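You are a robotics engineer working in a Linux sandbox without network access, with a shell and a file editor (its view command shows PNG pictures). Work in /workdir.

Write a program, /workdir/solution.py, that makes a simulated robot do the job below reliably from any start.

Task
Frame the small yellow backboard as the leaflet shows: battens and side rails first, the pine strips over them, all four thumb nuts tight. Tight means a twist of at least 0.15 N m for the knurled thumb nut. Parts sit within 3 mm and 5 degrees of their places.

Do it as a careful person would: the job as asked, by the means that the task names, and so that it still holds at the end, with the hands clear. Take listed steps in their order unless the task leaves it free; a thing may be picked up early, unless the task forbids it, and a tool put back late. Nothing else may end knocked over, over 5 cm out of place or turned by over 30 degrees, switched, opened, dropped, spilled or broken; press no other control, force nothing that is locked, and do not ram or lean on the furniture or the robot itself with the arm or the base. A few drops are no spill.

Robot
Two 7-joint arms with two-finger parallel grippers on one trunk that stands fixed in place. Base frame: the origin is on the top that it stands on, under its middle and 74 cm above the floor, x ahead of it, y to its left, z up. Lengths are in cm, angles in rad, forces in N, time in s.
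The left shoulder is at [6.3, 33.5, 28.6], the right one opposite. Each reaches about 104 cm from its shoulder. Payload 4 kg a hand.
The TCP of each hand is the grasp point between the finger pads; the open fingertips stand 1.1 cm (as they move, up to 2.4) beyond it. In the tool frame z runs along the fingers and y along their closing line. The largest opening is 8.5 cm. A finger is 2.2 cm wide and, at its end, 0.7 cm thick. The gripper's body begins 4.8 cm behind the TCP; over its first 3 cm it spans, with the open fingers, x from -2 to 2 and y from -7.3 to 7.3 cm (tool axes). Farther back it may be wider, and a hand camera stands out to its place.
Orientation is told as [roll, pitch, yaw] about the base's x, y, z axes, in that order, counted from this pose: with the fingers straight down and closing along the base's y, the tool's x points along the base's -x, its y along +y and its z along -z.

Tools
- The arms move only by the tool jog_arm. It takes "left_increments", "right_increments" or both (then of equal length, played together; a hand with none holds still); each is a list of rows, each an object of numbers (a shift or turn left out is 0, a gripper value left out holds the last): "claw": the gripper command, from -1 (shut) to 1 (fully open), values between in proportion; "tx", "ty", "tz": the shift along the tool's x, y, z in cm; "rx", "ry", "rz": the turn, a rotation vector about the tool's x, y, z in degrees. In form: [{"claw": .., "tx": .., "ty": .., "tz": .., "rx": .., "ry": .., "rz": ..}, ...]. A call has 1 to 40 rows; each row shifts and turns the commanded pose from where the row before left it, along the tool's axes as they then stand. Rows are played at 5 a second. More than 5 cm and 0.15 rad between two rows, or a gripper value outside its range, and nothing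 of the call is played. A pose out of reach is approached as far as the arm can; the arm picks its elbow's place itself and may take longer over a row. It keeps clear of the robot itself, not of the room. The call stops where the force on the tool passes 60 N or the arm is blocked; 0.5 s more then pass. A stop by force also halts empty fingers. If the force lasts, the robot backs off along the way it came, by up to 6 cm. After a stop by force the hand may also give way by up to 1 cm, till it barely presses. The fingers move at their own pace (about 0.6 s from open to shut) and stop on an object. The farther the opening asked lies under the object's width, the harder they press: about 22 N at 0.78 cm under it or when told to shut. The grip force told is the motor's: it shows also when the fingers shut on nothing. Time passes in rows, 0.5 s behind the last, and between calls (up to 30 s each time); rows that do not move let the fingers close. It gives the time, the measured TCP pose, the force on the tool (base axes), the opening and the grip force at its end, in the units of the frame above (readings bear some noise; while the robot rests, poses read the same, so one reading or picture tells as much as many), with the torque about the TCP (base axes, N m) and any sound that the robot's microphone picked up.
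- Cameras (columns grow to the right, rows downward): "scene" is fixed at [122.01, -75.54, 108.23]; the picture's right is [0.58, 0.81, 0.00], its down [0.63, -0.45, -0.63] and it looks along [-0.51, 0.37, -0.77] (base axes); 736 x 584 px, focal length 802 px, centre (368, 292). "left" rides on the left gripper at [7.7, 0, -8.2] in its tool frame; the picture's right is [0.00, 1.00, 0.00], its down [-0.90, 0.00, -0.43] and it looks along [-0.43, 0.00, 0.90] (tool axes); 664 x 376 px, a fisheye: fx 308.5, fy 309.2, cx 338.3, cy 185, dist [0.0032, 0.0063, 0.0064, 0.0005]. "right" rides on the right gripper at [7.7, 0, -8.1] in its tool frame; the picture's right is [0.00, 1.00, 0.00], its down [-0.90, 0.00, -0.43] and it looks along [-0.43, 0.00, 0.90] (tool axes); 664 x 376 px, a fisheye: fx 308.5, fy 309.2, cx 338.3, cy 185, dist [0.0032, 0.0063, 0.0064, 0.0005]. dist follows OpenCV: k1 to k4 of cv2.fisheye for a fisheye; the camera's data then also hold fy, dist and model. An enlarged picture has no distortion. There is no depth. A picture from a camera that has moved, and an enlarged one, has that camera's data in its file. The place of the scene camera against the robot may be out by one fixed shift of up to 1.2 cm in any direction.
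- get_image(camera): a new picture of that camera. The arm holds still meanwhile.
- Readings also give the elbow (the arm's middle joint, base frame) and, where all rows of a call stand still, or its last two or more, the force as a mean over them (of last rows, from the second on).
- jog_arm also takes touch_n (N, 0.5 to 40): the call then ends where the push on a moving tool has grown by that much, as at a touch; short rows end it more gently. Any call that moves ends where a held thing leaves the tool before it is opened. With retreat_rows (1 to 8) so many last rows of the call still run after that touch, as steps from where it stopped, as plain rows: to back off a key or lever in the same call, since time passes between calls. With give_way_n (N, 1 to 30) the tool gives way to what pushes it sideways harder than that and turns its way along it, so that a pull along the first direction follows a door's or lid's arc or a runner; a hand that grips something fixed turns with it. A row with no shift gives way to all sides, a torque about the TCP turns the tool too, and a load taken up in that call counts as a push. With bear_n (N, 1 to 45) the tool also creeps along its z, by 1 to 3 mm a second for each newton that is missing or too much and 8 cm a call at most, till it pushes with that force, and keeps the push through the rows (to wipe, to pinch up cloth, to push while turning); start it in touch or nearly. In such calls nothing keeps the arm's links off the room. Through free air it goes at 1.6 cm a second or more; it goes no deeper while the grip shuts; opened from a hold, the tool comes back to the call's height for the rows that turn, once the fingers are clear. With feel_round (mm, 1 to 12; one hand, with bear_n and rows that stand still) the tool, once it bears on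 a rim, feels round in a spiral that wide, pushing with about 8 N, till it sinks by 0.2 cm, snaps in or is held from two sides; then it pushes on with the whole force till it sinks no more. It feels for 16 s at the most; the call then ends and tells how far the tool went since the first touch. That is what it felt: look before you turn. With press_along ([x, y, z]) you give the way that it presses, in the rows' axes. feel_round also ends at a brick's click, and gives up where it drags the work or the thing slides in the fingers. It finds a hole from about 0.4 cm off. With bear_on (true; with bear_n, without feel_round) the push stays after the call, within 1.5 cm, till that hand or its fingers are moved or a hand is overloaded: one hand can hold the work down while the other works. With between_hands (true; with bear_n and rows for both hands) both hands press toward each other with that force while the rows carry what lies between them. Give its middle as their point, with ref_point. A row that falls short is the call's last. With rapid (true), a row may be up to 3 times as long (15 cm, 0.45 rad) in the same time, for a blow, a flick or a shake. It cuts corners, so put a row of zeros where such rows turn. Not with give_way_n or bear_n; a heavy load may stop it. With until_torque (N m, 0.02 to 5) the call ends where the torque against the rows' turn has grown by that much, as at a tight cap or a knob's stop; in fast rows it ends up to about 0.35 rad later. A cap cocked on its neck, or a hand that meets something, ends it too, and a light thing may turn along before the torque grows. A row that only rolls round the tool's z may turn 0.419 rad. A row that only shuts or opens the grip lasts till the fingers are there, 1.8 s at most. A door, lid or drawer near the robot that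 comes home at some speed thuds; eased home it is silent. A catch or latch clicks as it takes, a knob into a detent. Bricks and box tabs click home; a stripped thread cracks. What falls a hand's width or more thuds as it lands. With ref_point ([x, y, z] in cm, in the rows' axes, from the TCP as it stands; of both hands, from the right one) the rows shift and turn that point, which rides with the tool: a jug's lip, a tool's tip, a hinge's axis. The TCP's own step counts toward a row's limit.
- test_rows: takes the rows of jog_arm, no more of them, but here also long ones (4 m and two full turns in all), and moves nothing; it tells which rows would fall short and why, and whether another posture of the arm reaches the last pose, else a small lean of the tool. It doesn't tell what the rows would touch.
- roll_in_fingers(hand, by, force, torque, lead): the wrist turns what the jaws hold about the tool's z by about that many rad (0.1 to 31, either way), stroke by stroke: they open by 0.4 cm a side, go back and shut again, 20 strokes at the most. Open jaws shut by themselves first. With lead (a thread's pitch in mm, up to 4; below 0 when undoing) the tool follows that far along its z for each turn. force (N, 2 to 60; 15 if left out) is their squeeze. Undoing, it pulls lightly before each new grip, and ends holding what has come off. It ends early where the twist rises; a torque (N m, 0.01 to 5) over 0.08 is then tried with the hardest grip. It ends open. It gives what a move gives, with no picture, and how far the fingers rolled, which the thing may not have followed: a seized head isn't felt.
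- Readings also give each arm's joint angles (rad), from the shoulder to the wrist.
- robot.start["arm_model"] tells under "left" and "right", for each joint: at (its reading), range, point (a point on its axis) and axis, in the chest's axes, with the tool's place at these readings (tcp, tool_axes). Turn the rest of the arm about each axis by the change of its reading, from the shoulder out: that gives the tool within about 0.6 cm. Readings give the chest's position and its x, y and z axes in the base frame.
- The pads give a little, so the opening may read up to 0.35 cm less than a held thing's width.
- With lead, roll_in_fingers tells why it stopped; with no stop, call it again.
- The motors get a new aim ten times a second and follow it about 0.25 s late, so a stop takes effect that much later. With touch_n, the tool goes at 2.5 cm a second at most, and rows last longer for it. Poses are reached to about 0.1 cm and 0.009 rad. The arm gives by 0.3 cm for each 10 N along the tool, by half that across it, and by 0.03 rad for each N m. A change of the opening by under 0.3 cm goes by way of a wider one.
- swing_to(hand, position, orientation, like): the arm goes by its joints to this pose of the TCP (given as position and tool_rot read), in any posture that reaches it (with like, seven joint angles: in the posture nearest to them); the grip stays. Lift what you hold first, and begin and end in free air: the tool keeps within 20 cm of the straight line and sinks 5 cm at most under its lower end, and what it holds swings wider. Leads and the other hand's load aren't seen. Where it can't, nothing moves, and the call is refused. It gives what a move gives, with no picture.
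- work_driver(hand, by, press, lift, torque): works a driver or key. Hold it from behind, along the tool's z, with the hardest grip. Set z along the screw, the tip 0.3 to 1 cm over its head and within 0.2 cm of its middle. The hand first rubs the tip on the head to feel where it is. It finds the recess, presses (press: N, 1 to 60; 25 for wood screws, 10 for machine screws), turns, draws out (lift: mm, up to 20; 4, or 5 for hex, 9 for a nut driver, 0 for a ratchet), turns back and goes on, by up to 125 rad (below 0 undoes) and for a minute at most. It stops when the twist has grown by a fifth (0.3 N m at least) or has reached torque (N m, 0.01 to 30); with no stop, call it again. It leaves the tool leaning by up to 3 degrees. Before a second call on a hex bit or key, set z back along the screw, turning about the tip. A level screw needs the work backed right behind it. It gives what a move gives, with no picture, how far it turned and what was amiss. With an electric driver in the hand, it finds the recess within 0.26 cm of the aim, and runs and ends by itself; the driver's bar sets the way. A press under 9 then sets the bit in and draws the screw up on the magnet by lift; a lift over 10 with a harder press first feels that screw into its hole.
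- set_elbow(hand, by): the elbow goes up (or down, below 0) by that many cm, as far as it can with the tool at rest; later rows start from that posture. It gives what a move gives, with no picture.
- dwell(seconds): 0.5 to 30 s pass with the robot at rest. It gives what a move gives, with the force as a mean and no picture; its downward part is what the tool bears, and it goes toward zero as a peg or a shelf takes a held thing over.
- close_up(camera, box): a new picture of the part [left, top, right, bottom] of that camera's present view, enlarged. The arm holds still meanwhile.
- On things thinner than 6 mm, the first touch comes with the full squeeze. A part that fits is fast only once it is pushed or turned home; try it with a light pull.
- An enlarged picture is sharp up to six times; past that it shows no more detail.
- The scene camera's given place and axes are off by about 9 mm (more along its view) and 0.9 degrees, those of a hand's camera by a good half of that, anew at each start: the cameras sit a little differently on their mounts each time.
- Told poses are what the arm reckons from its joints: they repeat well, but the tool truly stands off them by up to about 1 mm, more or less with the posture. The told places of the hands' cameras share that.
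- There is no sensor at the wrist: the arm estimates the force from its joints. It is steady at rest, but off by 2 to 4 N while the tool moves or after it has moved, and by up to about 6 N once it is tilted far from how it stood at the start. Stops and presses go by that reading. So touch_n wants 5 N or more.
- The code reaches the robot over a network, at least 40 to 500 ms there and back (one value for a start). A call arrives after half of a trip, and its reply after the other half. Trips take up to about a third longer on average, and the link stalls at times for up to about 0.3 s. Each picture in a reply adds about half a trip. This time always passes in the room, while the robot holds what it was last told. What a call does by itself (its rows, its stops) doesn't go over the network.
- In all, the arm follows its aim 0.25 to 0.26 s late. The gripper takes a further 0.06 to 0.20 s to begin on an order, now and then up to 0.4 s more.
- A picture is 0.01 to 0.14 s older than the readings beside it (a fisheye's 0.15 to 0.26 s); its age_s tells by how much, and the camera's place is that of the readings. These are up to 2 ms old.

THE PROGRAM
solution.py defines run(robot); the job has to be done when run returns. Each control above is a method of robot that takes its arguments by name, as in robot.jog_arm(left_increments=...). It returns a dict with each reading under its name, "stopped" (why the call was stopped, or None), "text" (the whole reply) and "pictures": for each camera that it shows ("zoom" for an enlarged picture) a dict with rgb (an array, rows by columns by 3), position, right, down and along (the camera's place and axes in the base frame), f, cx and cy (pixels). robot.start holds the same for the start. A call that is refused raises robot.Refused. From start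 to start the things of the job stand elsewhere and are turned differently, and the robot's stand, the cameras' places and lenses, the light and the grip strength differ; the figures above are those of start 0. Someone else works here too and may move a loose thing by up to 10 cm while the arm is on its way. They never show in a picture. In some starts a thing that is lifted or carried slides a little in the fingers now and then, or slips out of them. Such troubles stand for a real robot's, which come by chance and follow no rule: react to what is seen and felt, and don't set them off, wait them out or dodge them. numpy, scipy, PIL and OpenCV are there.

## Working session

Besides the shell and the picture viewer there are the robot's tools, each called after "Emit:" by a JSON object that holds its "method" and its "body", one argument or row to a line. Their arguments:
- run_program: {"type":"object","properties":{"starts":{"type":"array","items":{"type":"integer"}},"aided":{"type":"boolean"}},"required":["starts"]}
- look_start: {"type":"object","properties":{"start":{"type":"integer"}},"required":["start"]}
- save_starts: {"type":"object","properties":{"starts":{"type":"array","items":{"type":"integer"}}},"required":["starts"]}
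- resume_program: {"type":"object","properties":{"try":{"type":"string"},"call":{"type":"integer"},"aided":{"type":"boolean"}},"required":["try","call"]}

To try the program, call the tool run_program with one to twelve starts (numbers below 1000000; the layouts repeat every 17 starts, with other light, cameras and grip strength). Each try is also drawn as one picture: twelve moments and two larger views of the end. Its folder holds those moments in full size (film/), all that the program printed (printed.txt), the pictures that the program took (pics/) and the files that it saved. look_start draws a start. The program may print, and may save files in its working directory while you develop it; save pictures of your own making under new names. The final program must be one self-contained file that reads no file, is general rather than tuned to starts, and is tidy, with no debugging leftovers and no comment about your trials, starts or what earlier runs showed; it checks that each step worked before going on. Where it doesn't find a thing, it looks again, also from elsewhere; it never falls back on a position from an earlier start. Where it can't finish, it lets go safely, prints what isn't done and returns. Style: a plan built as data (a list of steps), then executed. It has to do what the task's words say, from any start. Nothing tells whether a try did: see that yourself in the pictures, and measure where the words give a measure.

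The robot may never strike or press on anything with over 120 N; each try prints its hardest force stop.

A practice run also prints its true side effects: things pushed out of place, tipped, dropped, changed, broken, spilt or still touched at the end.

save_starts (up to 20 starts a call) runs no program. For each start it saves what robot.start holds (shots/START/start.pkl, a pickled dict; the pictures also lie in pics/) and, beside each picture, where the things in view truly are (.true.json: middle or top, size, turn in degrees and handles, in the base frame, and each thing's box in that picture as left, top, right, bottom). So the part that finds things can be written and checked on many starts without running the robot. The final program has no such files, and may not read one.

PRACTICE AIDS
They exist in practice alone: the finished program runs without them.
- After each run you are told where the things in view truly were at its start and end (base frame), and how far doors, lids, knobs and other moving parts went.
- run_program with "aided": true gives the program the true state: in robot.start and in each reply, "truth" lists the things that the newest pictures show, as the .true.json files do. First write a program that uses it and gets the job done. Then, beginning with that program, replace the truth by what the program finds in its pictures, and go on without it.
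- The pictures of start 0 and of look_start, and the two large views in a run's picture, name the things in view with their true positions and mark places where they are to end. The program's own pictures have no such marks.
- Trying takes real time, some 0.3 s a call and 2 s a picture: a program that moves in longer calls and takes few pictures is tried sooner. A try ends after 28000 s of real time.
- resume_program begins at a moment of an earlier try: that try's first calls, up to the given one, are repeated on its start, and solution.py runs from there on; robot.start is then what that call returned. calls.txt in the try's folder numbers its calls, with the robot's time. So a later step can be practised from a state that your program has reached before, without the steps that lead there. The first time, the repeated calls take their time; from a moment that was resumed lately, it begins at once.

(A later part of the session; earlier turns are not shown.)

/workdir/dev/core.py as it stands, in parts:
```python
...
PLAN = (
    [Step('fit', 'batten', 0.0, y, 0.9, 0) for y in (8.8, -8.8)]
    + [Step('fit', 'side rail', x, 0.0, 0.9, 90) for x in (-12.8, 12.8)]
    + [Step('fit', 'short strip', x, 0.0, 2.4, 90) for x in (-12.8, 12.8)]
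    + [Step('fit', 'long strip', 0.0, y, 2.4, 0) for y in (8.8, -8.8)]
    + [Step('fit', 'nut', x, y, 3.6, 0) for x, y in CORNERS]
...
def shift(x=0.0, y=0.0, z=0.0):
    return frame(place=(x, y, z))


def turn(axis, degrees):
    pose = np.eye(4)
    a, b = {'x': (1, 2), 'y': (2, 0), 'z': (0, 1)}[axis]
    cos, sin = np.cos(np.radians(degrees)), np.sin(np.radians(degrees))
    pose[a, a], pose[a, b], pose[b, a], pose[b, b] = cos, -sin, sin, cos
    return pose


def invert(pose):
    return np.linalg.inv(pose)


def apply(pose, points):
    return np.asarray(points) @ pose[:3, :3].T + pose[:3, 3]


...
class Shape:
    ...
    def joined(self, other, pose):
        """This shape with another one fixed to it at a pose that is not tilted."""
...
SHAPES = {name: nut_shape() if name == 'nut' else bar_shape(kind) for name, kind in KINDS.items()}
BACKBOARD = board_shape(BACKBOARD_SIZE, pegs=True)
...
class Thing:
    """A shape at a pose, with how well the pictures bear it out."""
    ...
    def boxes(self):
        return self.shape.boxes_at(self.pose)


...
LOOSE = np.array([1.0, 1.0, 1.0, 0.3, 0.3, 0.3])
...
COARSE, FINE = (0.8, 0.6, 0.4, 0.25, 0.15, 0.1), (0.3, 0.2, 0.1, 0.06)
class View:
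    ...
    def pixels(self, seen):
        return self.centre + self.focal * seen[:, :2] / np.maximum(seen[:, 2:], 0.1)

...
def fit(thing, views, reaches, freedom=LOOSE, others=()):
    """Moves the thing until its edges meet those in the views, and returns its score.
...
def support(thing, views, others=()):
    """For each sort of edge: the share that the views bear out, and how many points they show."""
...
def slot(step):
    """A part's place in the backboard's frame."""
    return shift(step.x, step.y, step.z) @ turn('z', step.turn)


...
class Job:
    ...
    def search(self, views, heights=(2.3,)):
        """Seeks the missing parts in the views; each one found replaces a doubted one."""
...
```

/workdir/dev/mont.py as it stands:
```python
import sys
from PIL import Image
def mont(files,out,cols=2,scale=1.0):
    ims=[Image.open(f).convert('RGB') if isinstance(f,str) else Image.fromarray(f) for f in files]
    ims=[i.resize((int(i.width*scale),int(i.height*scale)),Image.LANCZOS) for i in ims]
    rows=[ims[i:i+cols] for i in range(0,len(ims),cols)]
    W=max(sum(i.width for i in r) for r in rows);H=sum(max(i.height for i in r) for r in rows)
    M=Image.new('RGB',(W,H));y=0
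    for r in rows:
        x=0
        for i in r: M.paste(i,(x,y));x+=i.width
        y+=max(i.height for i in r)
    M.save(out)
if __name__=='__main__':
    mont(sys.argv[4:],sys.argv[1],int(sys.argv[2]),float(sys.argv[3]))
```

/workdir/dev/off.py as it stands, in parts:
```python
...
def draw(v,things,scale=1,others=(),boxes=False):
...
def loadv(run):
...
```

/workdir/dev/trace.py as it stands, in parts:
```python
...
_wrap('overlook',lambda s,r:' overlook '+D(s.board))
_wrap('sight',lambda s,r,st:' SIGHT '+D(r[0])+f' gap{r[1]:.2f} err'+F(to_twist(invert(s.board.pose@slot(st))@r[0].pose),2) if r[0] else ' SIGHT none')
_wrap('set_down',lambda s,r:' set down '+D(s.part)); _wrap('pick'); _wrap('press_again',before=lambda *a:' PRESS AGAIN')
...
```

Emit:
{"method": "run_program", "body": {
  "starts": [264,266,267,269,271,258,262,268],
  "aided": true
}}

```text
start 264: the program ran to its end; ended at 1864 s after 757 calls; force stops 0; side effects: none; picture: runs/020_start264/film.png
truly, at the start (base frame, cm): small yellow backboard middle [52.0, -12.5, 3.4], turned 0.0 degrees; yellow frame batten middle [33.0, -17.0, 1.8], turned 90.0 degrees; yellow frame batten middle [71.0, -17.0, 1.8], turned 90.0 degrees; brown side rail middle [27.5, -17.0, 1.8], turned 90.0 degrees; brown side rail middle [76.8, -23.1, 1.8], turned -100.0 degrees; short pine cover strip middle [22.0, -17.0, 1.5], turned 90.0 degrees; short pine cover strip middle [82.0, -17.0, 1.5], turned 90.0 degrees; long pine cover strip middle [11.3, -14.9, 1.3], turned -100.0 degrees; long pine cover strip middle [93.0, -25.2, 1.4], turned 51.0 degrees; knurled thumb nut middle [46.7, -34.2, 1.2], turned -176.0 degrees; knurled thumb nut middle [27.7, -29.0, 1.5], turned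 -117.0 degrees; knurled thumb nut middle [70.9, -36.2, 0.6], turned 175.0 degrees; knurled thumb nut middle [62.9, -33.7, 1.1], turned 101.0 degrees; picture frame leaflet middle [44.9, 13.1, 13.3], turned 1.0 degrees; frame work board middle [52.0, -17.0, 0.5], turned 0.0 degrees
truly, at the end (base frame, cm): small yellow backboard middle [51.6, -12.6, 3.4], turned -5.0 degrees; yellow frame batten middle [50.8, -21.4, 2.7], turned -5.0 degrees; yellow frame batten middle [52.5, -3.8, 2.7], turned 175.0 degrees; brown side rail middle [38.9, -11.4, 2.7], turned -95.0 degrees; brown side rail middle [64.3, -13.8, 2.7], turned -95.0 degrees; short pine cover strip middle [38.8, -11.3, 4.2], turned 85.0 degrees; short pine cover strip middle [64.4, -13.8, 4.2], turned 85.0 degrees; long pine cover strip middle [52.4, -3.9, 4.2], turned 174.0 degrees; long pine cover strip middle [50.8, -21.4, 4.2], turned -5.0 degrees; knurled thumb nut middle [63.5, -22.6, 5.4], turned -128.0 degrees; knurled thumb nut middle [38.0, -20.2, 5.4], turned -140.0 degrees; knurled thumb nut middle [39.7, -2.6, 5.4], turned -174.0 degrees; knurled thumb nut middle [65.2, -5.1, 5.4], turned -178.0 degrees; frame work board middle [52.0, -17.0, 0.5], turned 0.0 degrees; picture frame leaflet middle [44.9, 13.1, 13.3], turned 1.0 degrees
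fit long strip: the fingers missed the long strip
fit long strip: there is no clear way for the hand
fit long strip: there is no clear way for the hand
fit long strip: there is no clear way for the hand
fit long strip: there is no clear way for the hand
fit long strip: there is no clear way for the hand
The backboard is framed and all four nuts are tight.

start 266: the program ran to its end; ended at 1611 s after 505 calls; force stops 0; side effects: none; picture: runs/020_start266/film.png
truly, at the start (base frame, cm): small yellow backboard middle [52.1, -14.8, 3.4], turned -179.0 degrees; yellow frame batten middle [33.0, -17.0, 1.8], turned 90.0 degrees; yellow frame batten middle [71.0, -17.0, 1.8], turned 90.0 degrees; brown side rail middle [27.5, -17.0, 1.8], turned 90.0 degrees; brown side rail middle [76.5, -17.0, 1.8], turned 90.0 degrees; short pine cover strip middle [22.0, -17.0, 1.5], turned 90.0 degrees; short pine cover strip middle [85.6, -21.6, 1.5], turned 93.0 degrees; long pine cover strip middle [16.5, -17.0, 1.5], turned 90.0 degrees; long pine cover strip middle [90.5, -16.1, 1.5], turned -88.0 degrees; knurled thumb nut middle [11.3, -18.0, 1.1], turned 180.0 degrees; knurled thumb nut middle [46.9, -35.8, 0.6], turned 70.0 degrees; knurled thumb nut middle [56.6, -36.2, 0.6], turned 90.0 degrees; knurled thumb nut middle [63.7, -31.4, 1.5], turned -3.0 degrees; picture frame leaflet middle [50.5, 16.3, 13.3], turned -2.0 degrees; frame work board middle [52.0, -17.0, 0.5], turned 0.0 degrees
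truly, at the end (base frame, cm): small yellow backboard middle [51.8, -14.1, 3.4], turned 180.0 degrees; yellow frame batten middle [51.8, -22.9, 2.7], turned 0.0 degrees; yellow frame batten middle [51.9, -5.3, 2.7], turned 180.0 degrees; brown side rail middle [39.0, -14.0, 2.7], turned -91.0 degrees; brown side rail middle [64.7, -14.2, 2.7], turned 90.0 degrees; short pine cover strip middle [39.0, -14.0, 4.2], turned 89.0 degrees; short pine cover strip middle [64.7, -14.2, 4.2], turned -90.0 degrees; long pine cover strip middle [51.9, -5.3, 4.2], turned 0.0 degrees; long pine cover strip middle [51.8, -22.8, 4.2], turned 180.0 degrees; knurled thumb nut middle [64.6, -22.9, 5.4], turned -86.0 degrees; knurled thumb nut middle [39.1, -5.2, 5.4], turned 114.0 degrees; knurled thumb nut middle [39.0, -22.8, 5.4], turned -54.0 degrees; knurled thumb nut middle [64.7, -5.3, 5.4], turned -12.0 degrees; frame work board middle [52.0, -17.0, 0.5], turned 0.0 degrees; picture frame leaflet middle [50.5, 16.3, 13.3], turned -2.0 degrees
tighten nut: the nut does not sit in its place
The backboard is framed and all four nuts are tight.

start 267: the program ran to its end; ended at 1473 s after 480 calls; force stops 0; side effects: none; picture: runs/020_start267/film.png
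truly, at the start (base frame, cm): small yellow backboard middle [55.7, -14.1, 3.4], turned -92.0 degrees; yellow frame batten middle [33.0, -17.0, 1.8], turned 90.0 degrees; yellow frame batten middle [71.0, -17.0, 1.8], turned 90.0 degrees; brown side rail middle [27.5, -17.0, 1.8], turned 90.0 degrees; brown side rail middle [76.5, -17.0, 1.8], turned 90.0 degrees; short pine cover strip middle [21.6, -7.0, 1.5], turned 93.0 degrees; short pine cover strip middle [82.0, -17.0, 1.5], turned 90.0 degrees; long pine cover strip middle [16.5, -17.0, 1.5], turned 90.0 degrees; long pine cover strip middle [90.4, -18.7, 1.5], turned 76.0 degrees; knurled thumb nut middle [12.1, -18.0, 1.5], turned 92.0 degrees; knurled thumb nut middle [39.8, -35.6, 0.6], turned 179.0 degrees; knurled thumb nut middle [66.2, -34.4, 0.6], turned 166.0 degrees; knurled thumb nut middle [61.9, -31.2, 1.5], turned -179.0 degrees; picture frame leaflet middle [54.5, 16.7, 13.3], turned 14.0 degrees; frame work board middle [52.0, -17.0, 0.5], turned 0.0 degrees
truly, at the end (base frame, cm): small yellow backboard middle [55.7, -13.9, 3.4], turned -92.0 degrees; yellow frame batten middle [46.9, -13.5, 2.7], turned 88.0 degrees; yellow frame batten middle [64.5, -14.1, 2.7], turned 88.0 degrees; brown side rail middle [56.2, -1.1, 2.7], turned -2.0 degrees; brown side rail middle [55.3, -26.6, 2.7], turned 178.0 degrees; short pine cover strip middle [55.3, -26.7, 4.2], turned -2.0 degrees; short pine cover strip middle [56.2, -1.0, 4.2], turned 178.0 degrees; long pine cover strip middle [46.9, -13.6, 4.2], turned -92.0 degrees; long pine cover strip middle [64.5, -14.1, 4.2], turned -92.0 degrees; knurled thumb nut middle [64.9, -1.3, 5.4], turned 28.0 degrees; knurled thumb nut middle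 [46.5, -26.4, 5.4], turned -111.0 degrees; knurled thumb nut middle [64.1, -26.9, 5.4], turned -161.0 degrees; knurled thumb nut middle [47.3, -0.8, 5.4], turned -101.0 degrees; frame work board middle [52.0, -17.0, 0.5], turned 0.0 degrees
The backboard is framed and all four nuts are tight.

start 269: the program ran to its end; ended at 2073 s after 753 calls; force stops 0; side effects: none; picture: runs/020_start269/film.png
truly, at the start (base frame, cm): small yellow backboard middle [53.5, -13.1, 3.4], turned 0.0 degrees; yellow frame batten middle [34.5, -17.5, 1.8], turned 90.0 degrees; yellow frame batten middle [72.5, -17.7, 1.8], turned 90.0 degrees; brown side rail middle [29.0, -17.5, 1.8], turned 90.0 degrees; brown side rail middle [78.0, -17.7, 1.8], turned 90.0 degrees; short pine cover strip middle [23.5, -17.5, 1.5], turned 90.0 degrees; short pine cover strip middle [83.1, -23.6, 1.5], turned -88.0 degrees; long pine cover strip middle [18.0, -17.5, 1.5], turned 90.0 degrees; long pine cover strip middle [89.0, -17.7, 1.5], turned 90.0 degrees; knurled thumb nut middle [24.0, -31.1, 1.5], turned 167.0 degrees; knurled thumb nut middle [52.2, -31.5, 1.5], turned 23.0 degrees; knurled thumb nut middle [63.6, -34.5, 0.8], turned -64.0 degrees; knurled thumb nut middle [67.0, -28.8, 1.5], turned 109.0 degrees; picture frame leaflet middle [60.9, 14.6, 13.3], turned -7.0 degrees; frame work board middle [53.5, -17.6, 0.5], turned 0.0 degrees
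truly, at the end (base frame, cm): small yellow backboard middle [53.1, -13.0, 3.4], turned -1.0 degrees; yellow frame batten middle [53.0, -21.8, 2.7], turned -1.0 degrees; yellow frame batten middle [53.2, -4.1, 2.7], turned 179.0 degrees; brown side rail middle [40.4, -12.8, 2.7], turned -91.0 degrees; brown side rail middle [65.9, -13.2, 2.7], turned 89.0 degrees; short pine cover strip middle [40.3, -12.9, 4.2], turned 89.0 degrees; short pine cover strip middle [65.9, -13.1, 4.2], turned -91.0 degrees; long pine cover strip middle [53.2, -4.2, 4.2], turned -1.0 degrees; long pine cover strip middle [53.0, -21.7, 4.2], turned -1.0 degrees; knurled thumb nut middle [40.2, -21.6, 5.4], turned 143.0 degrees; knurled thumb nut middle [40.4, -4.0, 5.4], turned 22.0 degrees; knurled thumb nut middle [65.8, -21.9, 5.4], turned -23.0 degrees; knurled thumb nut middle [66.0, -4.3, 5.4], turned 80.0 degrees; frame work board middle [53.5, -17.6, 0.5], turned 0.0 degrees
fit side rail: the part slipped out of the fingers
fit long strip: the part slipped out of the fingers
fit long strip: the part slipped out of the fingers
fit nut: the nut does not sit in its place
fit nut: the nut does not sit in its place
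fit nut: the nut does not sit in its place
fit nut: the nut does not sit in its place
The backboard is framed and all four nuts are tight.

start 271: the program ran to its end; ended at 3659 s after 1202 calls; force stops 0; side effects: none; picture: runs/020_start271/film.png
truly, at the start (base frame, cm): small yellow backboard middle [52.0, -12.5, 3.4], turned 0.0 degrees; yellow frame batten middle [33.0, -17.0, 1.8], turned 90.0 degrees; yellow frame batten middle [71.0, -17.0, 1.8], turned 90.0 degrees; brown side rail middle [28.8, -9.5, 1.8], turned -91.0 degrees; brown side rail middle [76.5, -17.0, 1.8], turned 90.0 degrees; short pine cover strip middle [22.0, -17.0, 1.5], turned 90.0 degrees; short pine cover strip middle [82.0, -17.0, 1.5], turned 90.0 degrees; long pine cover strip middle [16.5, -17.0, 1.5], turned 90.0 degrees; long pine cover strip middle [94.1, -23.8, 1.2], turned 110.0 degrees; knurled thumb nut middle [38.0, -35.8, 0.6], turned 153.0 degrees; knurled thumb nut middle [48.5, -28.2, 1.5], turned 0.0 degrees; knurled thumb nut middle [71.2, -35.7, 0.6], turned 126.0 degrees; knurled thumb nut middle [57.4, -34.4, 0.6], turned -17.0 degrees; picture frame leaflet middle [58.7, 15.4, 13.3], turned -11.0 degrees; frame work board middle [52.0, -17.0, 0.5], turned 0.0 degrees
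truly, at the end (base frame, cm): small yellow backboard middle [51.6, -12.0, 3.4], turned -5.0 degrees; yellow frame batten middle [50.9, -20.7, 2.7], turned -5.0 degrees; yellow frame batten middle [52.3, -3.2, 2.7], turned 175.0 degrees; brown side rail middle [38.8, -10.9, 2.7], turned 85.0 degrees; brown side rail middle [64.3, -13.0, 2.7], turned 85.0 degrees; short pine cover strip middle [38.8, -10.9, 4.2], turned 85.0 degrees; short pine cover strip middle [64.4, -13.0, 4.2], turned 85.0 degrees; long pine cover strip middle [52.3, -3.2, 4.2], turned -5.0 degrees; long pine cover strip middle [50.9, -20.7, 4.2], turned 175.0 degrees; knurled thumb nut middle [65.1, -4.2, 5.4], turned 63.0 degrees; knurled thumb nut middle [39.5, -2.2, 5.4], turned 177.0 degrees; knurled thumb nut middle [63.6, -21.8, 5.4], turned 141.0 degrees; knurled thumb nut middle [38.1, -19.7, 5.4], turned -46.0 degrees; frame work board middle [52.0, -17.0, 0.5], turned 0.0 degrees
fit batten: the batten has shifted in the fingers
fit batten: the batten has shifted in the fingers
fit batten: the batten has shifted in the fingers
fit batten: the fingers met something on the way to the batten
fit batten: the batten has shifted in the fingers
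fit batten: the batten has shifted in the fingers
fit nut: the nut does not sit in its place
fit nut: the nut does not sit in its place
fit nut: the nut has shifted in the fingers
fit nut: the nut has shifted in the fingers
fit nut: the nut does not sit in its place
fit nut: the nut does not sit in its place
tighten nut: the nut is not on its stud
tighten nut: the nut is not on its stud
tighten nut: the nut does not sit in its place
tighten nut: the nut is not on its stud
tighten nut: the nut does not sit in its place
tighten nut: the nut does not sit in its place
tighten nut: the nut does not sit in its place
tighten nut: the nut does not sit in its place
tighten nut: the nut does not sit in its place
The backboard is framed and all four nuts are tight.

start 258: the program ran to its end; ended at 1597 s after 491 calls; force stops 0; side effects: none; picture: runs/020_start258/film.png
truly, at the start (base frame, cm): small yellow backboard middle [52.0, -12.5, 3.4], turned 0.0 degrees; yellow frame batten middle [33.0, -17.0, 1.8], turned 90.0 degrees; yellow frame batten middle [71.0, -17.0, 1.8], turned 90.0 degrees; brown side rail middle [27.5, -17.0, 1.8], turned 90.0 degrees; brown side rail middle [76.5, -17.0, 1.8], turned 90.0 degrees; short pine cover strip middle [22.0, -17.0, 1.5], turned 90.0 degrees; short pine cover strip middle [82.0, -17.0, 1.5], turned 90.0 degrees; long pine cover strip middle [15.1, -13.0, 1.5], turned 92.0 degrees; long pine cover strip middle [88.5, -13.1, 1.5], turned -79.0 degrees; knurled thumb nut middle [41.6, -33.7, 1.1], turned -163.0 degrees; knurled thumb nut middle [43.8, -27.9, 1.5], turned 119.0 degrees; knurled thumb nut middle [71.1, -36.1, 0.6], turned -172.0 degrees; knurled thumb nut middle [61.8, -34.3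, 1.2], turned 0.0 degrees; picture frame leaflet middle [44.5, 16.3, 13.3], turned -1.0 degrees; frame work board middle [52.0, -17.0, 0.5], turned 0.0 degrees
truly, at the end (base frame, cm): small yellow backboard middle [52.0, -12.6, 3.4], turned -1.0 degrees; yellow frame batten middle [51.8, -21.4, 2.7], turned -1.0 degrees; yellow frame batten middle [52.1, -3.8, 2.7], turned 179.0 degrees; brown side rail middle [39.1, -12.4, 2.7], turned -91.0 degrees; brown side rail middle [64.7, -12.8, 2.7], turned 89.0 degrees; short pine cover strip middle [39.1, -12.4, 4.2], turned 89.0 degrees; short pine cover strip middle [64.8, -12.8, 4.2], turned 89.0 degrees; long pine cover strip middle [52.1, -3.8, 4.2], turned -1.0 degrees; long pine cover strip middle [51.8, -21.3, 4.2], turned 179.0 degrees; knurled thumb nut middle [39.0, -21.2, 5.4], turned 83.0 degrees; knurled thumb nut middle [39.3, -3.6, 5.4], turned 101.0 degrees; knurled thumb nut middle [64.9, -4.0, 5.4], turned 177.0 degrees; knurled thumb nut middle [64.6, -21.6, 5.4], turned 146.0 degrees; frame work board middle [52.0, -17.0, 0.5], turned 0.0 degrees; picture frame leaflet middle [44.5, 16.3, 13.3], turned -1.0 degrees
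The backboard is framed and all four nuts are tight.

start 262: the program ran to its end; ended at 2025 s after 595 calls; force stops 0; side effects: none; picture: runs/020_start262/film.png
truly, at the start (base frame, cm): small yellow backboard middle [52.0, -12.5, 3.4], turned 0.0 degrees; yellow frame batten middle [33.0, -17.0, 1.8], turned 90.0 degrees; yellow frame batten middle [71.0, -17.0, 1.8], turned 90.0 degrees; brown side rail middle [27.5, -17.0, 1.8], turned 90.0 degrees; brown side rail middle [76.5, -17.0, 1.8], turned 90.0 degrees; short pine cover strip middle [22.0, -17.0, 1.5], turned 90.0 degrees; short pine cover strip middle [83.3, -22.7, 1.5], turned 89.0 degrees; long pine cover strip middle [8.8, -13.1, 0.6], turned 85.0 degrees; long pine cover strip middle [92.5, -13.8, 1.4], turned 76.0 degrees; knurled thumb nut middle [46.6, -33.7, 1.1], turned -173.0 degrees; knurled thumb nut middle [41.8, -34.2, 1.2], turned -175.0 degrees; knurled thumb nut middle [67.6, -35.5, 0.6], turned -90.0 degrees; knurled thumb nut middle [62.5, -32.0, 1.5], turned -55.0 degrees; picture frame leaflet middle [57.4, 15.7, 13.3], turned -11.0 degrees; frame work board middle [52.0, -17.0, 0.5], turned 0.0 degrees
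truly, at the end (base frame, cm): small yellow backboard middle [52.2, -12.0, 3.4], turned -2.0 degrees; yellow frame batten middle [51.9, -20.9, 2.7], turned -2.0 degrees; yellow frame batten middle [52.5, -3.2, 2.7], turned 178.0 degrees; brown side rail middle [39.4, -11.6, 2.7], turned -92.0 degrees; brown side rail middle [65.0, -12.5, 2.7], turned 88.0 degrees; short pine cover strip middle [39.3, -11.6, 4.2], turned 88.0 degrees; short pine cover strip middle [65.0, -12.5, 4.2], turned 88.0 degrees; long pine cover strip middle [52.5, -3.3, 4.2], turned -2.0 degrees; long pine cover strip middle [51.9, -20.8, 4.2], turned -2.0 degrees; knurled thumb nut middle [39.1, -20.4, 5.4], turned -57.0 degrees; knurled thumb nut middle [64.7, -21.3, 5.4], turned -49.0 degrees; knurled thumb nut middle [65.3, -3.7, 5.4], turned -56.0 degrees; knurled thumb nut middle [39.7, -2.8, 5.4], turned -38.0 degrees; frame work board middle [52.0, -17.0, 0.5], turned 0.0 degrees
tighten nut: the nut does not sit in its place
tighten nut: the nut does not sit in its place
tighten nut: the nut is not on its stud
tighten nut: the nut is not on its stud
tighten nut: the nut does not sit in its place
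tighten nut: the nut is not on its stud
The backboard is framed and all four nuts are tight.

start 268: the program ran to its end; ended at 1561 s after 596 calls; force stops 0; side effects: none; picture: runs/020_start268/film.png
truly, at the start (base frame, cm): small yellow backboard middle [52.0, -12.5, 3.4], turned 0.0 degrees; yellow frame batten middle [33.0, -17.0, 1.8], turned 90.0 degrees; yellow frame batten middle [70.4, -35.2, 0.9], turned 178.0 degrees; brown side rail middle [27.5, -17.0, 1.8], turned 90.0 degrees; brown side rail middle [74.8, -10.1, 1.8], turned 93.0 degrees; short pine cover strip middle [22.0, -17.0, 1.5], turned 90.0 degrees; short pine cover strip middle [81.4, -8.9, 1.5], turned -102.0 degrees; long pine cover strip middle [7.6, -17.7, 1.3], turned 175.0 degrees; long pine cover strip middle [87.5, -17.0, 1.5], turned 90.0 degrees; knurled thumb nut middle [22.2, -29.8, 1.5], turned -110.0 degrees; knurled thumb nut middle [44.5, -32.1, 1.5], turned -5.0 degrees; knurled thumb nut middle [68.5, -29.5, 1.5], turned -87.0 degrees; knurled thumb nut middle [73.6, -21.0, 1.5], turned 74.0 degrees; picture frame leaflet middle [42.2, 14.3, 13.3], turned -3.0 degrees; frame work board middle [52.0, -17.0, 0.5], turned 0.0 degrees
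truly, at the end (base frame, cm): small yellow backboard middle [51.2, -12.7, 3.4], turned -2.0 degrees; yellow frame batten middle [51.6, -3.9, 2.7], turned 178.0 degrees; yellow frame batten middle [51.0, -21.6, 2.7], turned 178.0 degrees; brown side rail middle [38.5, -12.3, 2.7], turned -92.0 degrees; brown side rail middle [64.0, -13.2, 2.7], turned 88.0 degrees; short pine cover strip middle [38.4, -12.3, 4.2], turned 88.0 degrees; short pine cover strip middle [64.0, -13.1, 4.2], turned -92.0 degrees; long pine cover strip middle [51.6, -4.0, 4.2], turned -2.0 degrees; long pine cover strip middle [50.9, -21.5, 4.2], turned -2.0 degrees; knurled thumb nut middle [63.7, -21.9, 5.4], turned -132.0 degrees; knurled thumb nut middle [38.7, -3.5, 5.4], turned -5.0 degrees; knurled thumb nut middle [38.1, -21.1, 5.4], turned -98.0 degrees; knurled thumb nut middle [64.3, -4.4, 5.4], turned 65.0 degrees; frame work board middle [52.0, -17.0, 0.5], turned 0.0 degrees; picture frame leaflet middle [42.2, 14.3, 13.3], turned -3.0 degrees
fit batten: the part slipped out of the fingers
tighten nut: the nut is not on its stud
tighten nut: the nut is not on its stud
tighten nut: the nut is not on its stud
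tighten nut: the nut does not sit in its place
tighten nut: the nut is not on its stud
tighten nut: the nut is not on its stud
tighten nut: the nut is not on its stud
tighten nut: the nut is not on its stud
tighten nut: the nut is not on its stud
tighten nut: the nut is not on its stud
Not done: tighten nut, tighten nut, tighten nut, tighten nut
```

```bash
cd /workdir; for r in 268 262 271 269 266 264 267 258; do echo "-- $r"; awk '/STEP 8 /{f=1} f' runs/020_start$r/out.txt | grep -E "STEP|SIGHT" | sed -E 's/=== STEP ([0-9]+) .* attempt ([0-9]+).*/[\1.\2]/; s/ SIGHT nut.* T([0-9]+) s([0-9.]+) gap(\S+) err.*/T\1,s\2,g\3/; s/ SIGHT none/none/' | tr '\n' ' ' | cut -c1-900; echo; done
```

```text
-- 268
[8.0] T1,s0.69,g0.17 [9.0] T0,s0.74,g0.08 [10.0] T1,s0.65,g0.16 [11.0] T0,s0.80,g0.10 [12.0] none [12.1] none [12.2] none [12.3] T1,s0.61,g0.45 T0,s0.63,g0.32 T1,s0.61,g0.36 T1,s0.60,g0.50 [12.4] none [12.5] none [12.6] none [12.7] none [12.8] none [12.9] none 

-- 262
[8.0] T0,s0.62,g0.19 [9.0] T1,s0.75,g0.22 T0,s0.73,g0.21 T0,s0.77,g0.19 [10.0] T2,s0.61,g0.21 T2,s0.65,g0.15 [11.0] T0,s0.78,g0.11 [12.0] T0,s0.61,g0.35 none [12.1] T0,s0.62,g0.10 none [12.2] none [12.3] none [12.4] T0,s0.64,g0.16 none [12.5] none [12.6] T0,s0.65,g0.04 T0,s0.65,g0.07 [13.0] T1,s0.78,g0.12 T1,s0.78,g0.08 [14.0] T0,s0.84,g0.00 T1,s0.69,g0.11 [15.0] T0,s0.78,g-0.02 T0,s0.82,g-0.03 

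-- 271
[8.0] none [8.1] none none [8.2] none [8.3] none [8.4] T0,s0.62,g0.19 T0,s0.69,g0.13 [9.0] T1,s0.78,g0.24 T1,s0.78,g0.28 T1,s0.78,g0.29 [9.1] T1,s0.81,g0.16 T1,s0.77,g0.25 T1,s0.79,g0.25 T1,s0.76,g0.24 [9.2] T1,s0.78,g0.13 T1,s0.79,g0.22 T1,s0.79,g0.20 [10.0] T1,s0.61,g0.15 [11.0] T0,s0.79,g0.10 [12.0] none [12.1] none [12.2] T0,s0.67,g0.10 none [12.3] none [12.4] T1,s0.66,g0.07 T1,s0.65,g0.03 [13.0] T0,s0.64,g0.06 T1,s0.79,g0.08 [14.0] T0,s0.65,g0.19 none [14.1] T1,s0.64,g0.17 none [14.2] T1,s0.63,g0.14 T2,s0.63,g0.21 none [14.3] T1,s0.65,g0.12 T2,s0.60,g0.33 none [14.4] T0,s0.68,g0.11 T1,s0.61,g0.22 T1,s0.61,g0.35 none [14.5] T2,s0.65,g0.21 T2,s0.62,g0.29 T0,s0.68,g0.17 [15.0] T0,s0.81,g0.12 T0,s0.78,g0.09 

-- 269
[8.0] T1,s0.61,g0.12 [9.0] T1,s0.78,g0.28 T1,s0.79,g0.27 T1,s0.77,g0.30 [9.1] T2,s0.81,g0.23 T2,s0.79,g0.28 T1,s0.79,g0.28 T1,s0.79,g0.28 [9.2] T1,s0.79,g0.17 T2,s0.80,g0.29 T1,s0.84,g0.26 T1,s0.82,g0.26 [9.3] T1,s0.82,g0.16 T1,s0.79,g0.21 T1,s0.80,g0.19 [10.0] T1,s0.66,g0.22 T0,s0.68,g0.25 T1,s0.65,g0.24 [10.1] T1,s0.67,g0.15 T1,s0.68,g0.16 [11.0] T1,s0.82,g0.05 [12.0] T1,s0.71,g0.10 T2,s0.69,g0.06 [13.0] T1,s0.81,g0.16 T1,s0.78,g0.14 [14.0] T0,s0.67,g0.19 T1,s0.68,g0.19 [15.0] T1,s0.87,g0.01 T1,s0.86,g0.11 

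-- 266
[8.0] T2,s0.70,g0.07 [9.0] T2,s0.81,g0.16 [10.0] T1,s0.86,g0.09 [11.0] T1,s0.83,g0.00 [12.0] T2,s0.78,g0.14 T1,s0.80,g0.02 [13.0] T1,s0.81,g0.10 T2,s0.83,g0.11 [14.0] T1,s0.92,g0.03 T1,s0.85,g0.06 [15.0] T1,s0.82,g0.03 none [15.1] T1,s0.81,g0.01 T1,s0.73,g-0.03 

-- 264
[8.0] T1,s0.73,g0.06 [9.0] T1,s0.80,g0.10 [10.0] T0,s0.70,g0.16 [11.0] T1,s0.82,g0.09 [12.0] T2,s0.70,g0.04 T2,s0.72,g0.02 [13.0] T1,s0.79,g0.18 T2,s0.79,g0.15 [14.0] T0,s0.80,g0.10 T0,s0.85,g0.08 [15.0] T0,s0.83,g0.09 T0,s0.81,g0.08 

-- 267
[8.0] T0,s0.82,g0.03 [9.0] T1,s0.74,g-0.02 [10.0] T1,s0.79,g0.08 [11.0] T1,s0.75,g0.00 [12.0] T0,s0.78,g0.02 T0,s0.81,g0.07 [13.0] T1,s0.69,g0.00 T1,s0.71,g0.01 [14.0] T1,s0.78,g0.05 T1,s0.77,g0.06 [15.0] T1,s0.71,g0.02 T0,s0.73,g0.02 

-- 258
[8.0] T1,s0.69,g0.04 [9.0] T1,s0.74,g0.13 [10.0] T1,s0.72,g0.14 [11.0] T0,s0.82,g0.07 [12.0] T1,s0.76,g0.03 T1,s0.73,g0.01 [13.0] T1,s0.71,g0.08 T1,s0.77,g0.09 [14.0] T0,s0.75,g0.16 T0,s0.83,g0.11 [15.0] T0,s0.82,g0.07 T0,s0.83,g0.04 
```

```bash
cd /workdir; cat src/c_vision.py; cat dev/off.py
```

```text
# ---------------------------------------------------------------- fitting shapes to pictures

Match = namedtuple('Match', 'points seen normals targets weights sorts')
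LOOSE = np.array([1.0, 1.0, 1.0, 0.3, 0.3, 0.3])
LEVEL = np.array([3.0, 3.0, 0.02, 0.002, 0.002, 0.3])
STEADY = np.array([0.05, 0.05, 0.05, 0.002, 0.002, 0.002])
MOUNT_ERROR = np.array([0.6, 0.6, 0.6, 0.015, 0.015, 0.015])
COARSE, FINE = (0.8, 0.6, 0.4, 0.25, 0.15, 0.1), (0.3, 0.2, 0.1, 0.06)


class View:
    """An enlarged picture of the hand camera.  `mount` corrects the camera's told pose."""

    def __init__(self, picture, tool, opening, mount):
        left, _, right = np.linalg.svd(np.column_stack([picture[k] for k in ('right', 'down', 'along')]))
        self.told = frame(left @ right, picture['position'])
        self.mount, self.tool = mount, tool
        self.focal, self.centre = picture['f'], np.array([picture['cx'], picture['cy']]) - 0.5
        self.tone = np.log(picture['rgb'].astype(np.float32) + 30)
        self.gripper = [(tool @ pose, half + 0.12) for pose, half in gripper_boxes(opening)[:-2]]
        self.blurred = {}

    @property
    def pose(self):
        return self.told @ self.mount

    def pixels(self, seen):
        return self.centre + self.focal * seen[:, :2] / np.maximum(seen[:, 2:], 0.1)

    def inside(self, pixels, margin):
        return ((pixels > margin) & (pixels < np.array(self.tone.shape[1::-1]) - 1 - margin)).all(axis=1)

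    def shows(self, points, margin=5):
        points = np.atleast_2d(points)
        pixels = self.pixels(apply(invert(self.pose), points))
        return self.inside(pixels, margin) & ~Boxes(self.gripper).hide(self.pose[:3, 3], points)

    def sample(self, level, pixels):
        if level not in self.blurred:
            self.blurred[level] = cv2.GaussianBlur(self.tone, (0, 0), 0.7 * level)
        return cv2.remap(self.blurred[level], pixels.astype(np.float32), None, cv2.INTER_LINEAR,
                         borderMode=cv2.BORDER_REPLICATE)

    def match(self, thing, reach, others=()):
        """Seeks an edge in the picture within reach of each visible edge point of the thing."""
        camera = self.pose
        points, tangents, sorts = thing.shape.outline(apply(invert(thing.pose), camera[:3, 3]))
        relative = invert(camera) @ thing.pose
        seen = apply(relative, points)
        pixels = self.pixels(seen)
        along = self.pixels(apply(relative, points + 0.01 * tangents)) - pixels
        length = np.linalg.norm(along, axis=1) + 1e-9
        keep = (seen[:, 2] > 2) & self.inside(pixels, 4) & (length * seen[:, 2] > 0.002 * self.focal)
        if keep.any():
            keep[keep] = ~Boxes(self.gripper + thing.boxes() + list(others)).hide(
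                camera[:3, 3], apply(thing.pose, points[keep]))
        if keep.sum() < 6:
            return None
        points, seen, pixels, sorts = points[keep], seen[keep], pixels[keep], sorts[keep]
        along = along[keep] / length[keep, None]
        normals = np.c_[-along[:, 1], along[:, 0]]
        span = np.maximum(2.0, reach * self.focal / seen[:, 2])
        span[sorts == HOLE] = np.minimum(span, 0.4 * self.focal / seen[:, 2])[sorts == HOLE]
        level = int(2 ** np.clip(np.round(np.log2(np.median(span) / 6)), 0, 4))
        steps = np.linspace(-1, 1, 25)
        grid = pixels[:, None] + (steps * span[:, None])[..., None] * normals[:, None]
        across, lengthwise = (
            np.linalg.norm(self.sample(level, grid + level * d[:, None])
                           - self.sample(level, grid - level * d[:, None]), axis=2)
            for d in (normals, along))
        contrast = across - 0.6 * lengthwise
        before, here, after = across[:, :-2], across[:, 1:-1], across[:, 2:]
        firm = np.clip(contrast[:, 1:-1], 0, None) * ((here > before) & (here >= after))
        best = (np.sqrt(firm) * np.exp(-0.7 * steps[1:-1] ** 2)).argmax(axis=1)
        before, here, after, firm = (a[np.arange(len(best)), best] for a in (before, here, after, firm))
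        finer = np.clip(0.5 * (after - before) / np.maximum(2 * here - before - after, 1e-6), -0.5, 0.5)
        offsets = (steps[best + 1] + finer / 12) * span
        weights = firm ** 2 / (firm ** 2 + 0.07 ** 2)
        return Match(points, seen, normals, pixels + offsets[:, None] * normals, weights, sorts)

    def errors(self, match, pose):
        """How far (cm) each matched point lies off its edge, and how that grows as it moves."""
        seen = apply(invert(self.pose) @ pose, match.points)
        depth = match.seen[:, 2]
        errors = ((self.pixels(seen) - match.targets) * match.normals).sum(1) * depth / self.focal
        slopes = np.c_[match.normals, -(match.normals * seen[:, :2]).sum(1) / seen[:, 2]]
        return errors, slopes, seen


def adjust(entries, reach, mount=None):
    """Least-squares steps that bring things, and the mount if given, to their matched edges.

    An entry holds a thing, its (view, match) pairs, its expected pose and its freedom about that.
    """
    for _ in range(2):
        strength = np.concatenate([freedom for *_, freedom in entries] + [MOUNT_ERROR]) ** -2.0
        drift = [to_twist(invert(prior) @ thing.pose) for thing, _, prior, _ in entries]
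        drift.append(np.zeros(6) if mount is None else to_twist(mount))
        matrix, vector = np.diag(strength), strength * np.concatenate(drift)
        for i, (thing, matches, _, _) in enumerate(entries):
            columns = np.r_[6 * i:6 * i + 6, -6:0]
            for view, match in matches:
                if match is None:
                    continue
                errors, slopes, seen = view.errors(match, thing.pose)
                own = slopes @ (invert(view.pose) @ thing.pose)[:3, :3]
                camera = -np.c_[slopes, np.cross(seen, slopes)] * (mount is not None)
                rows = np.c_[own, np.cross(match.points, own), camera]
                noise = np.maximum(0.5 * reach, 0.7 * seen[:, 2] / view.focal)
                weights = match.weights / (noise ** 2 + 2 * errors ** 2) / 2
                matrix[np.ix_(columns, columns)] += rows.T @ (weights[:, None] * rows)
                vector[columns] += rows.T @ (weights * errors)
        steps = -np.linalg.solve(matrix, vector).reshape(-1, 6)
        for (thing, *_), step in zip(entries, steps):
            thing.pose = thing.pose @ from_twist(step)
        if mount is not None:
            mount[:] = mount @ from_twist(steps[-1])


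def fit(thing, views, reaches, freedom=LOOSE, others=()):
    """Moves the thing until its edges meet those in the views, and returns its score.

    `freedom` tells how far it may be expected to be from where it began, in its own axes.
    """
    prior = thing.pose
    for reach in reaches:
        adjust([(thing, [(view, view.match(thing, reach, others)) for view in views], prior, freedom)], reach)
    return rate(thing, views, others)


def fit_mount(things, views, mount):
    """Refines the camera's mount together with level things that several views show."""
    priors = [thing.pose for thing in things]
    for reach in FINE:
        adjust([(thing, [(view, view.match(thing, reach)) for view in views], prior, LEVEL)
                for thing, prior in zip(things, priors)], reach, mount)


def support(thing, views, others=()):
    """For each sort of edge: the share that the views bear out, and how many points they show."""
    found, shown = np.zeros(4), np.zeros(4)
    for view in views:
        match = view.match(thing, 0.15, others)
        if match is not None:
            errors = view.errors(match, thing.pose)[0]
            close = np.exp(-(errors / (0.05 + 1.0 * match.seen[:, 2] / view.focal)) ** 2)
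            found += np.bincount(match.sorts, match.weights * close, 4)
            shown += np.bincount(match.sorts, minlength=4)
    return found / np.maximum(shown, 1), shown


def rate(thing, views, others=()):
    """Scores a thing from 0 to 1; every sort of edge has to be there, and enough of it in view."""
    shares, shown = support(thing, views, others)
    weights = np.minimum(shown / (30, 7, 12, 20), 1)
    mean = np.exp((weights * np.log(shares + 0.02)).sum() / max(weights.sum(), 1e-9))
    thing.score = float(mean * min(1.0, weights.sum() / 1.8))
    return thing.score

import sys,pickle,json,time,numpy as np,cv2
sys.path.insert(0,'/workdir/dev')
from core import *
import core
from mont import mont
DOWN_=np.diag([-1.,1,-1])
def toolpose(s,h='right'): return frame(Rotation.from_euler('xyz',s[h+'_tool_rot']).as_matrix()@DOWN_,s[h+'_position'])
def load(run,mount=None):
    mount=np.eye(4) if mount is None else mount
    L=pickle.load(open(run+'/log.pkl','rb'))
    V=[]
    for l in L:
        if l['cam']=='right' and l['box'] is not None:
            v=View(l['pic'],toolpose(l['state']),l['state']['right_opening'],mount); v.rgb=l['pic']['rgb']; V.append(v)
    return V,mount
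NM={'small yellow backboard':'backboard','yellow frame batten':'batten','brown side rail':'side rail','short pine cover strip':'short strip','long pine cover strip':'long strip','knurled thumb nut':'nut','picture frame leaflet':'leaf','frame work board':'work'}
def truth(start):
    t=json.load(open(f'/workdir/shots/{start%17}/pics/000_scene.true.json'))['things']
    return [(NM[x['name']],np.array(x['centre']),x['yaw'],x['tilt']) for x in t]
def draw(v,things,scale=1,others=(),boxes=False):
    im=cv2.resize(v.rgb,None,fx=scale,fy=scale,interpolation=cv2.INTER_CUBIC)
    for t in things:
        m=v.match(t,0.15,others)
        if m is None: continue
        for p,w in zip(v.pixels(m.seen),m.weights):
            cv2.circle(im,(int((p[0]+.5)*scale),int((p[1]+.5)*scale)),1,(0,0,255) if w>.4 else (255,0,0),-1)
    if boxes:
        for T,h in v.gripper:
            P=v.pixels(apply(invert(v.pose)@T,SIGNS*h))*scale
            for i in range(8):
                for j in (1,2,4):
                    if not i&j and abs(P[[i,i|j]]).max()<5000: cv2.line(im,tuple(P[i].astype(int)),tuple(P[i|j].astype(int)),(0,255,0),1)
    return im
STARTS=[17,19,20,21,22,24,26,28,29,30,31,32]
def loadv(run):
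    L=pickle.load(open(f'/workdir/runs/{run}/views.pkl','rb')); V=[]
    class Lazy(list):
        def __getitem__(s,i):
            l=list.__getitem__(s,i)
            pic=dict(l['pic'],rgb=cv2.imdecode(l['pic']['rgb'],1)[...,::-1].copy())
            v=View(pic,l['tool'],l['opening'],l['mount'].copy()); v.rgb=pic['rgb']; v.call=l['call']; v.opening=l['opening']; return v
    return Lazy(L)
```

```bash
cd /workdir/dev; cat > t13.py <<'E'
from t7 import *
import re
def sights(run,kind='nut'):
    """(step index, pic index, board pose guess, line) for nut sights"""
    out=[]; L=open(f'/workdir/runs/{run}/out.txt').read().split('\n'); pic=None
    for l in L:
        if 'STEP' in l: k=int(l.split()[2])
        if ' PIC ' in l: pic=int(l.split()[-1])
        m=re.search(r'backboard\[(.*?)\] h(\S+)',l)
        if m: B=shift(*eval(m[1]))@turn('z',float(m[2]))
        if 'SIGHT' in l and PLAN[k].kind==kind: out.append((k,pic,B,l))
    return out
def board_for(k,B):
    sh=BACKBOARD
    for st in PLAN[:min(k,12)]: sh=sh.joined(SHAPES[st.kind],slot(st))
    return Thing('backboard',sh,B,1)
if __name__=='__main__':
    ims=[]
    for run,idx in (('020_start268',(0,4,5)),('020_start271',(0,9)),('020_start269',(1,)),('020_start266',(2,)),('020_start262',(0,))):
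        V=loadv(run); S=sights(run)
        for i in idx:
            k,pic,B,l=S[i]; v=V[pic]; b=board_for(k,B); p=Thing('nut',SHAPES['nut'],B@slot(PLAN[k]))
            fit(p,[v],COARSE[1:],LOOSE*(1,1,.02,.01,.01,.3),b.boxes()); sh,n=support(p,[v],b.boxes())
            print(run[-3:],k,'s%.2f'%p.score,sh.round(2),n,(p.place-(B@slot(PLAN[k]))[:3,3]).round(2),l[:60])
            c=v.pixels(apply(invert(v.pose),[p.place]))[0].astype(int); im=draw(v,[p],1,b.boxes())
            f=lambda im:cv2.getRectSubPix(im,(240,240),(float(c[0]),float(c[1]))); ims.append((f(v.rgb),f(im)))
    rows=[np.hstack([x[j] for x in ims[a:a+4]]) for a in (0,4) for j in (0,1)]
    cv2.imwrite('/workdir/runs/tmp/v.png',np.vstack(rows)[...,::-1])
E
python3 t13.py
```

```text
268 8 s0.73 [0.   0.   0.67 0.74] [ 0.  0. 16. 58.] [0.   0.05 0.  ]  SIGHT nut[39.05,-4.02,5.51] h0.1 T1 s0.69 gap0.17 err[0.07,
268 12 s0.71 [0.   0.   0.62 0.77] [ 0.  0. 16. 59.] [-0.01  0.09  0.  ]  SIGHT none
268 12 s0.68 [0.   0.   0.62 0.7 ] [ 0.  0. 16. 59.] [-0.05  0.04  0.  ]  SIGHT none
271 8 s0.63 [0.   0.   0.46 0.81] [ 0.  0. 16. 58.] [0.01 0.02 0.  ]  SIGHT none
271 9 s0.75 [0.   0.   0.64 0.84] [ 0.  0. 16. 59.] [-0.04  0.01  0.  ]  SIGHT nut[64.87,-4.3,5.39] h-1.2 T1 s0.78 gap0.29 err[-0.04
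269 9 s0.76 [0.   0.   0.66 0.83] [ 0.  0. 16. 58.] [-0.06  0.01  0.  ]  SIGHT nut[65.94,-4.81,5.41] h-0.2 T1 s0.78 gap0.28 err[-0.0
266 10 s0.88 [0.   0.   0.89 0.84] [ 0.  0. 16. 58.] [ 0.01 -0.1   0.  ]  SIGHT nut[39.12,-22.93,5.52] h-0.6 T1 s0.86 gap0.09 err[0.0
262 8 s0.64 [0.   0.   0.51 0.74] [ 0.  0. 16. 59.] [0.03 0.   0.  ]  SIGHT nut[39.54,-3.35,5.61] h-0.3 T0 s0.62 gap0.19 err[0.12
```

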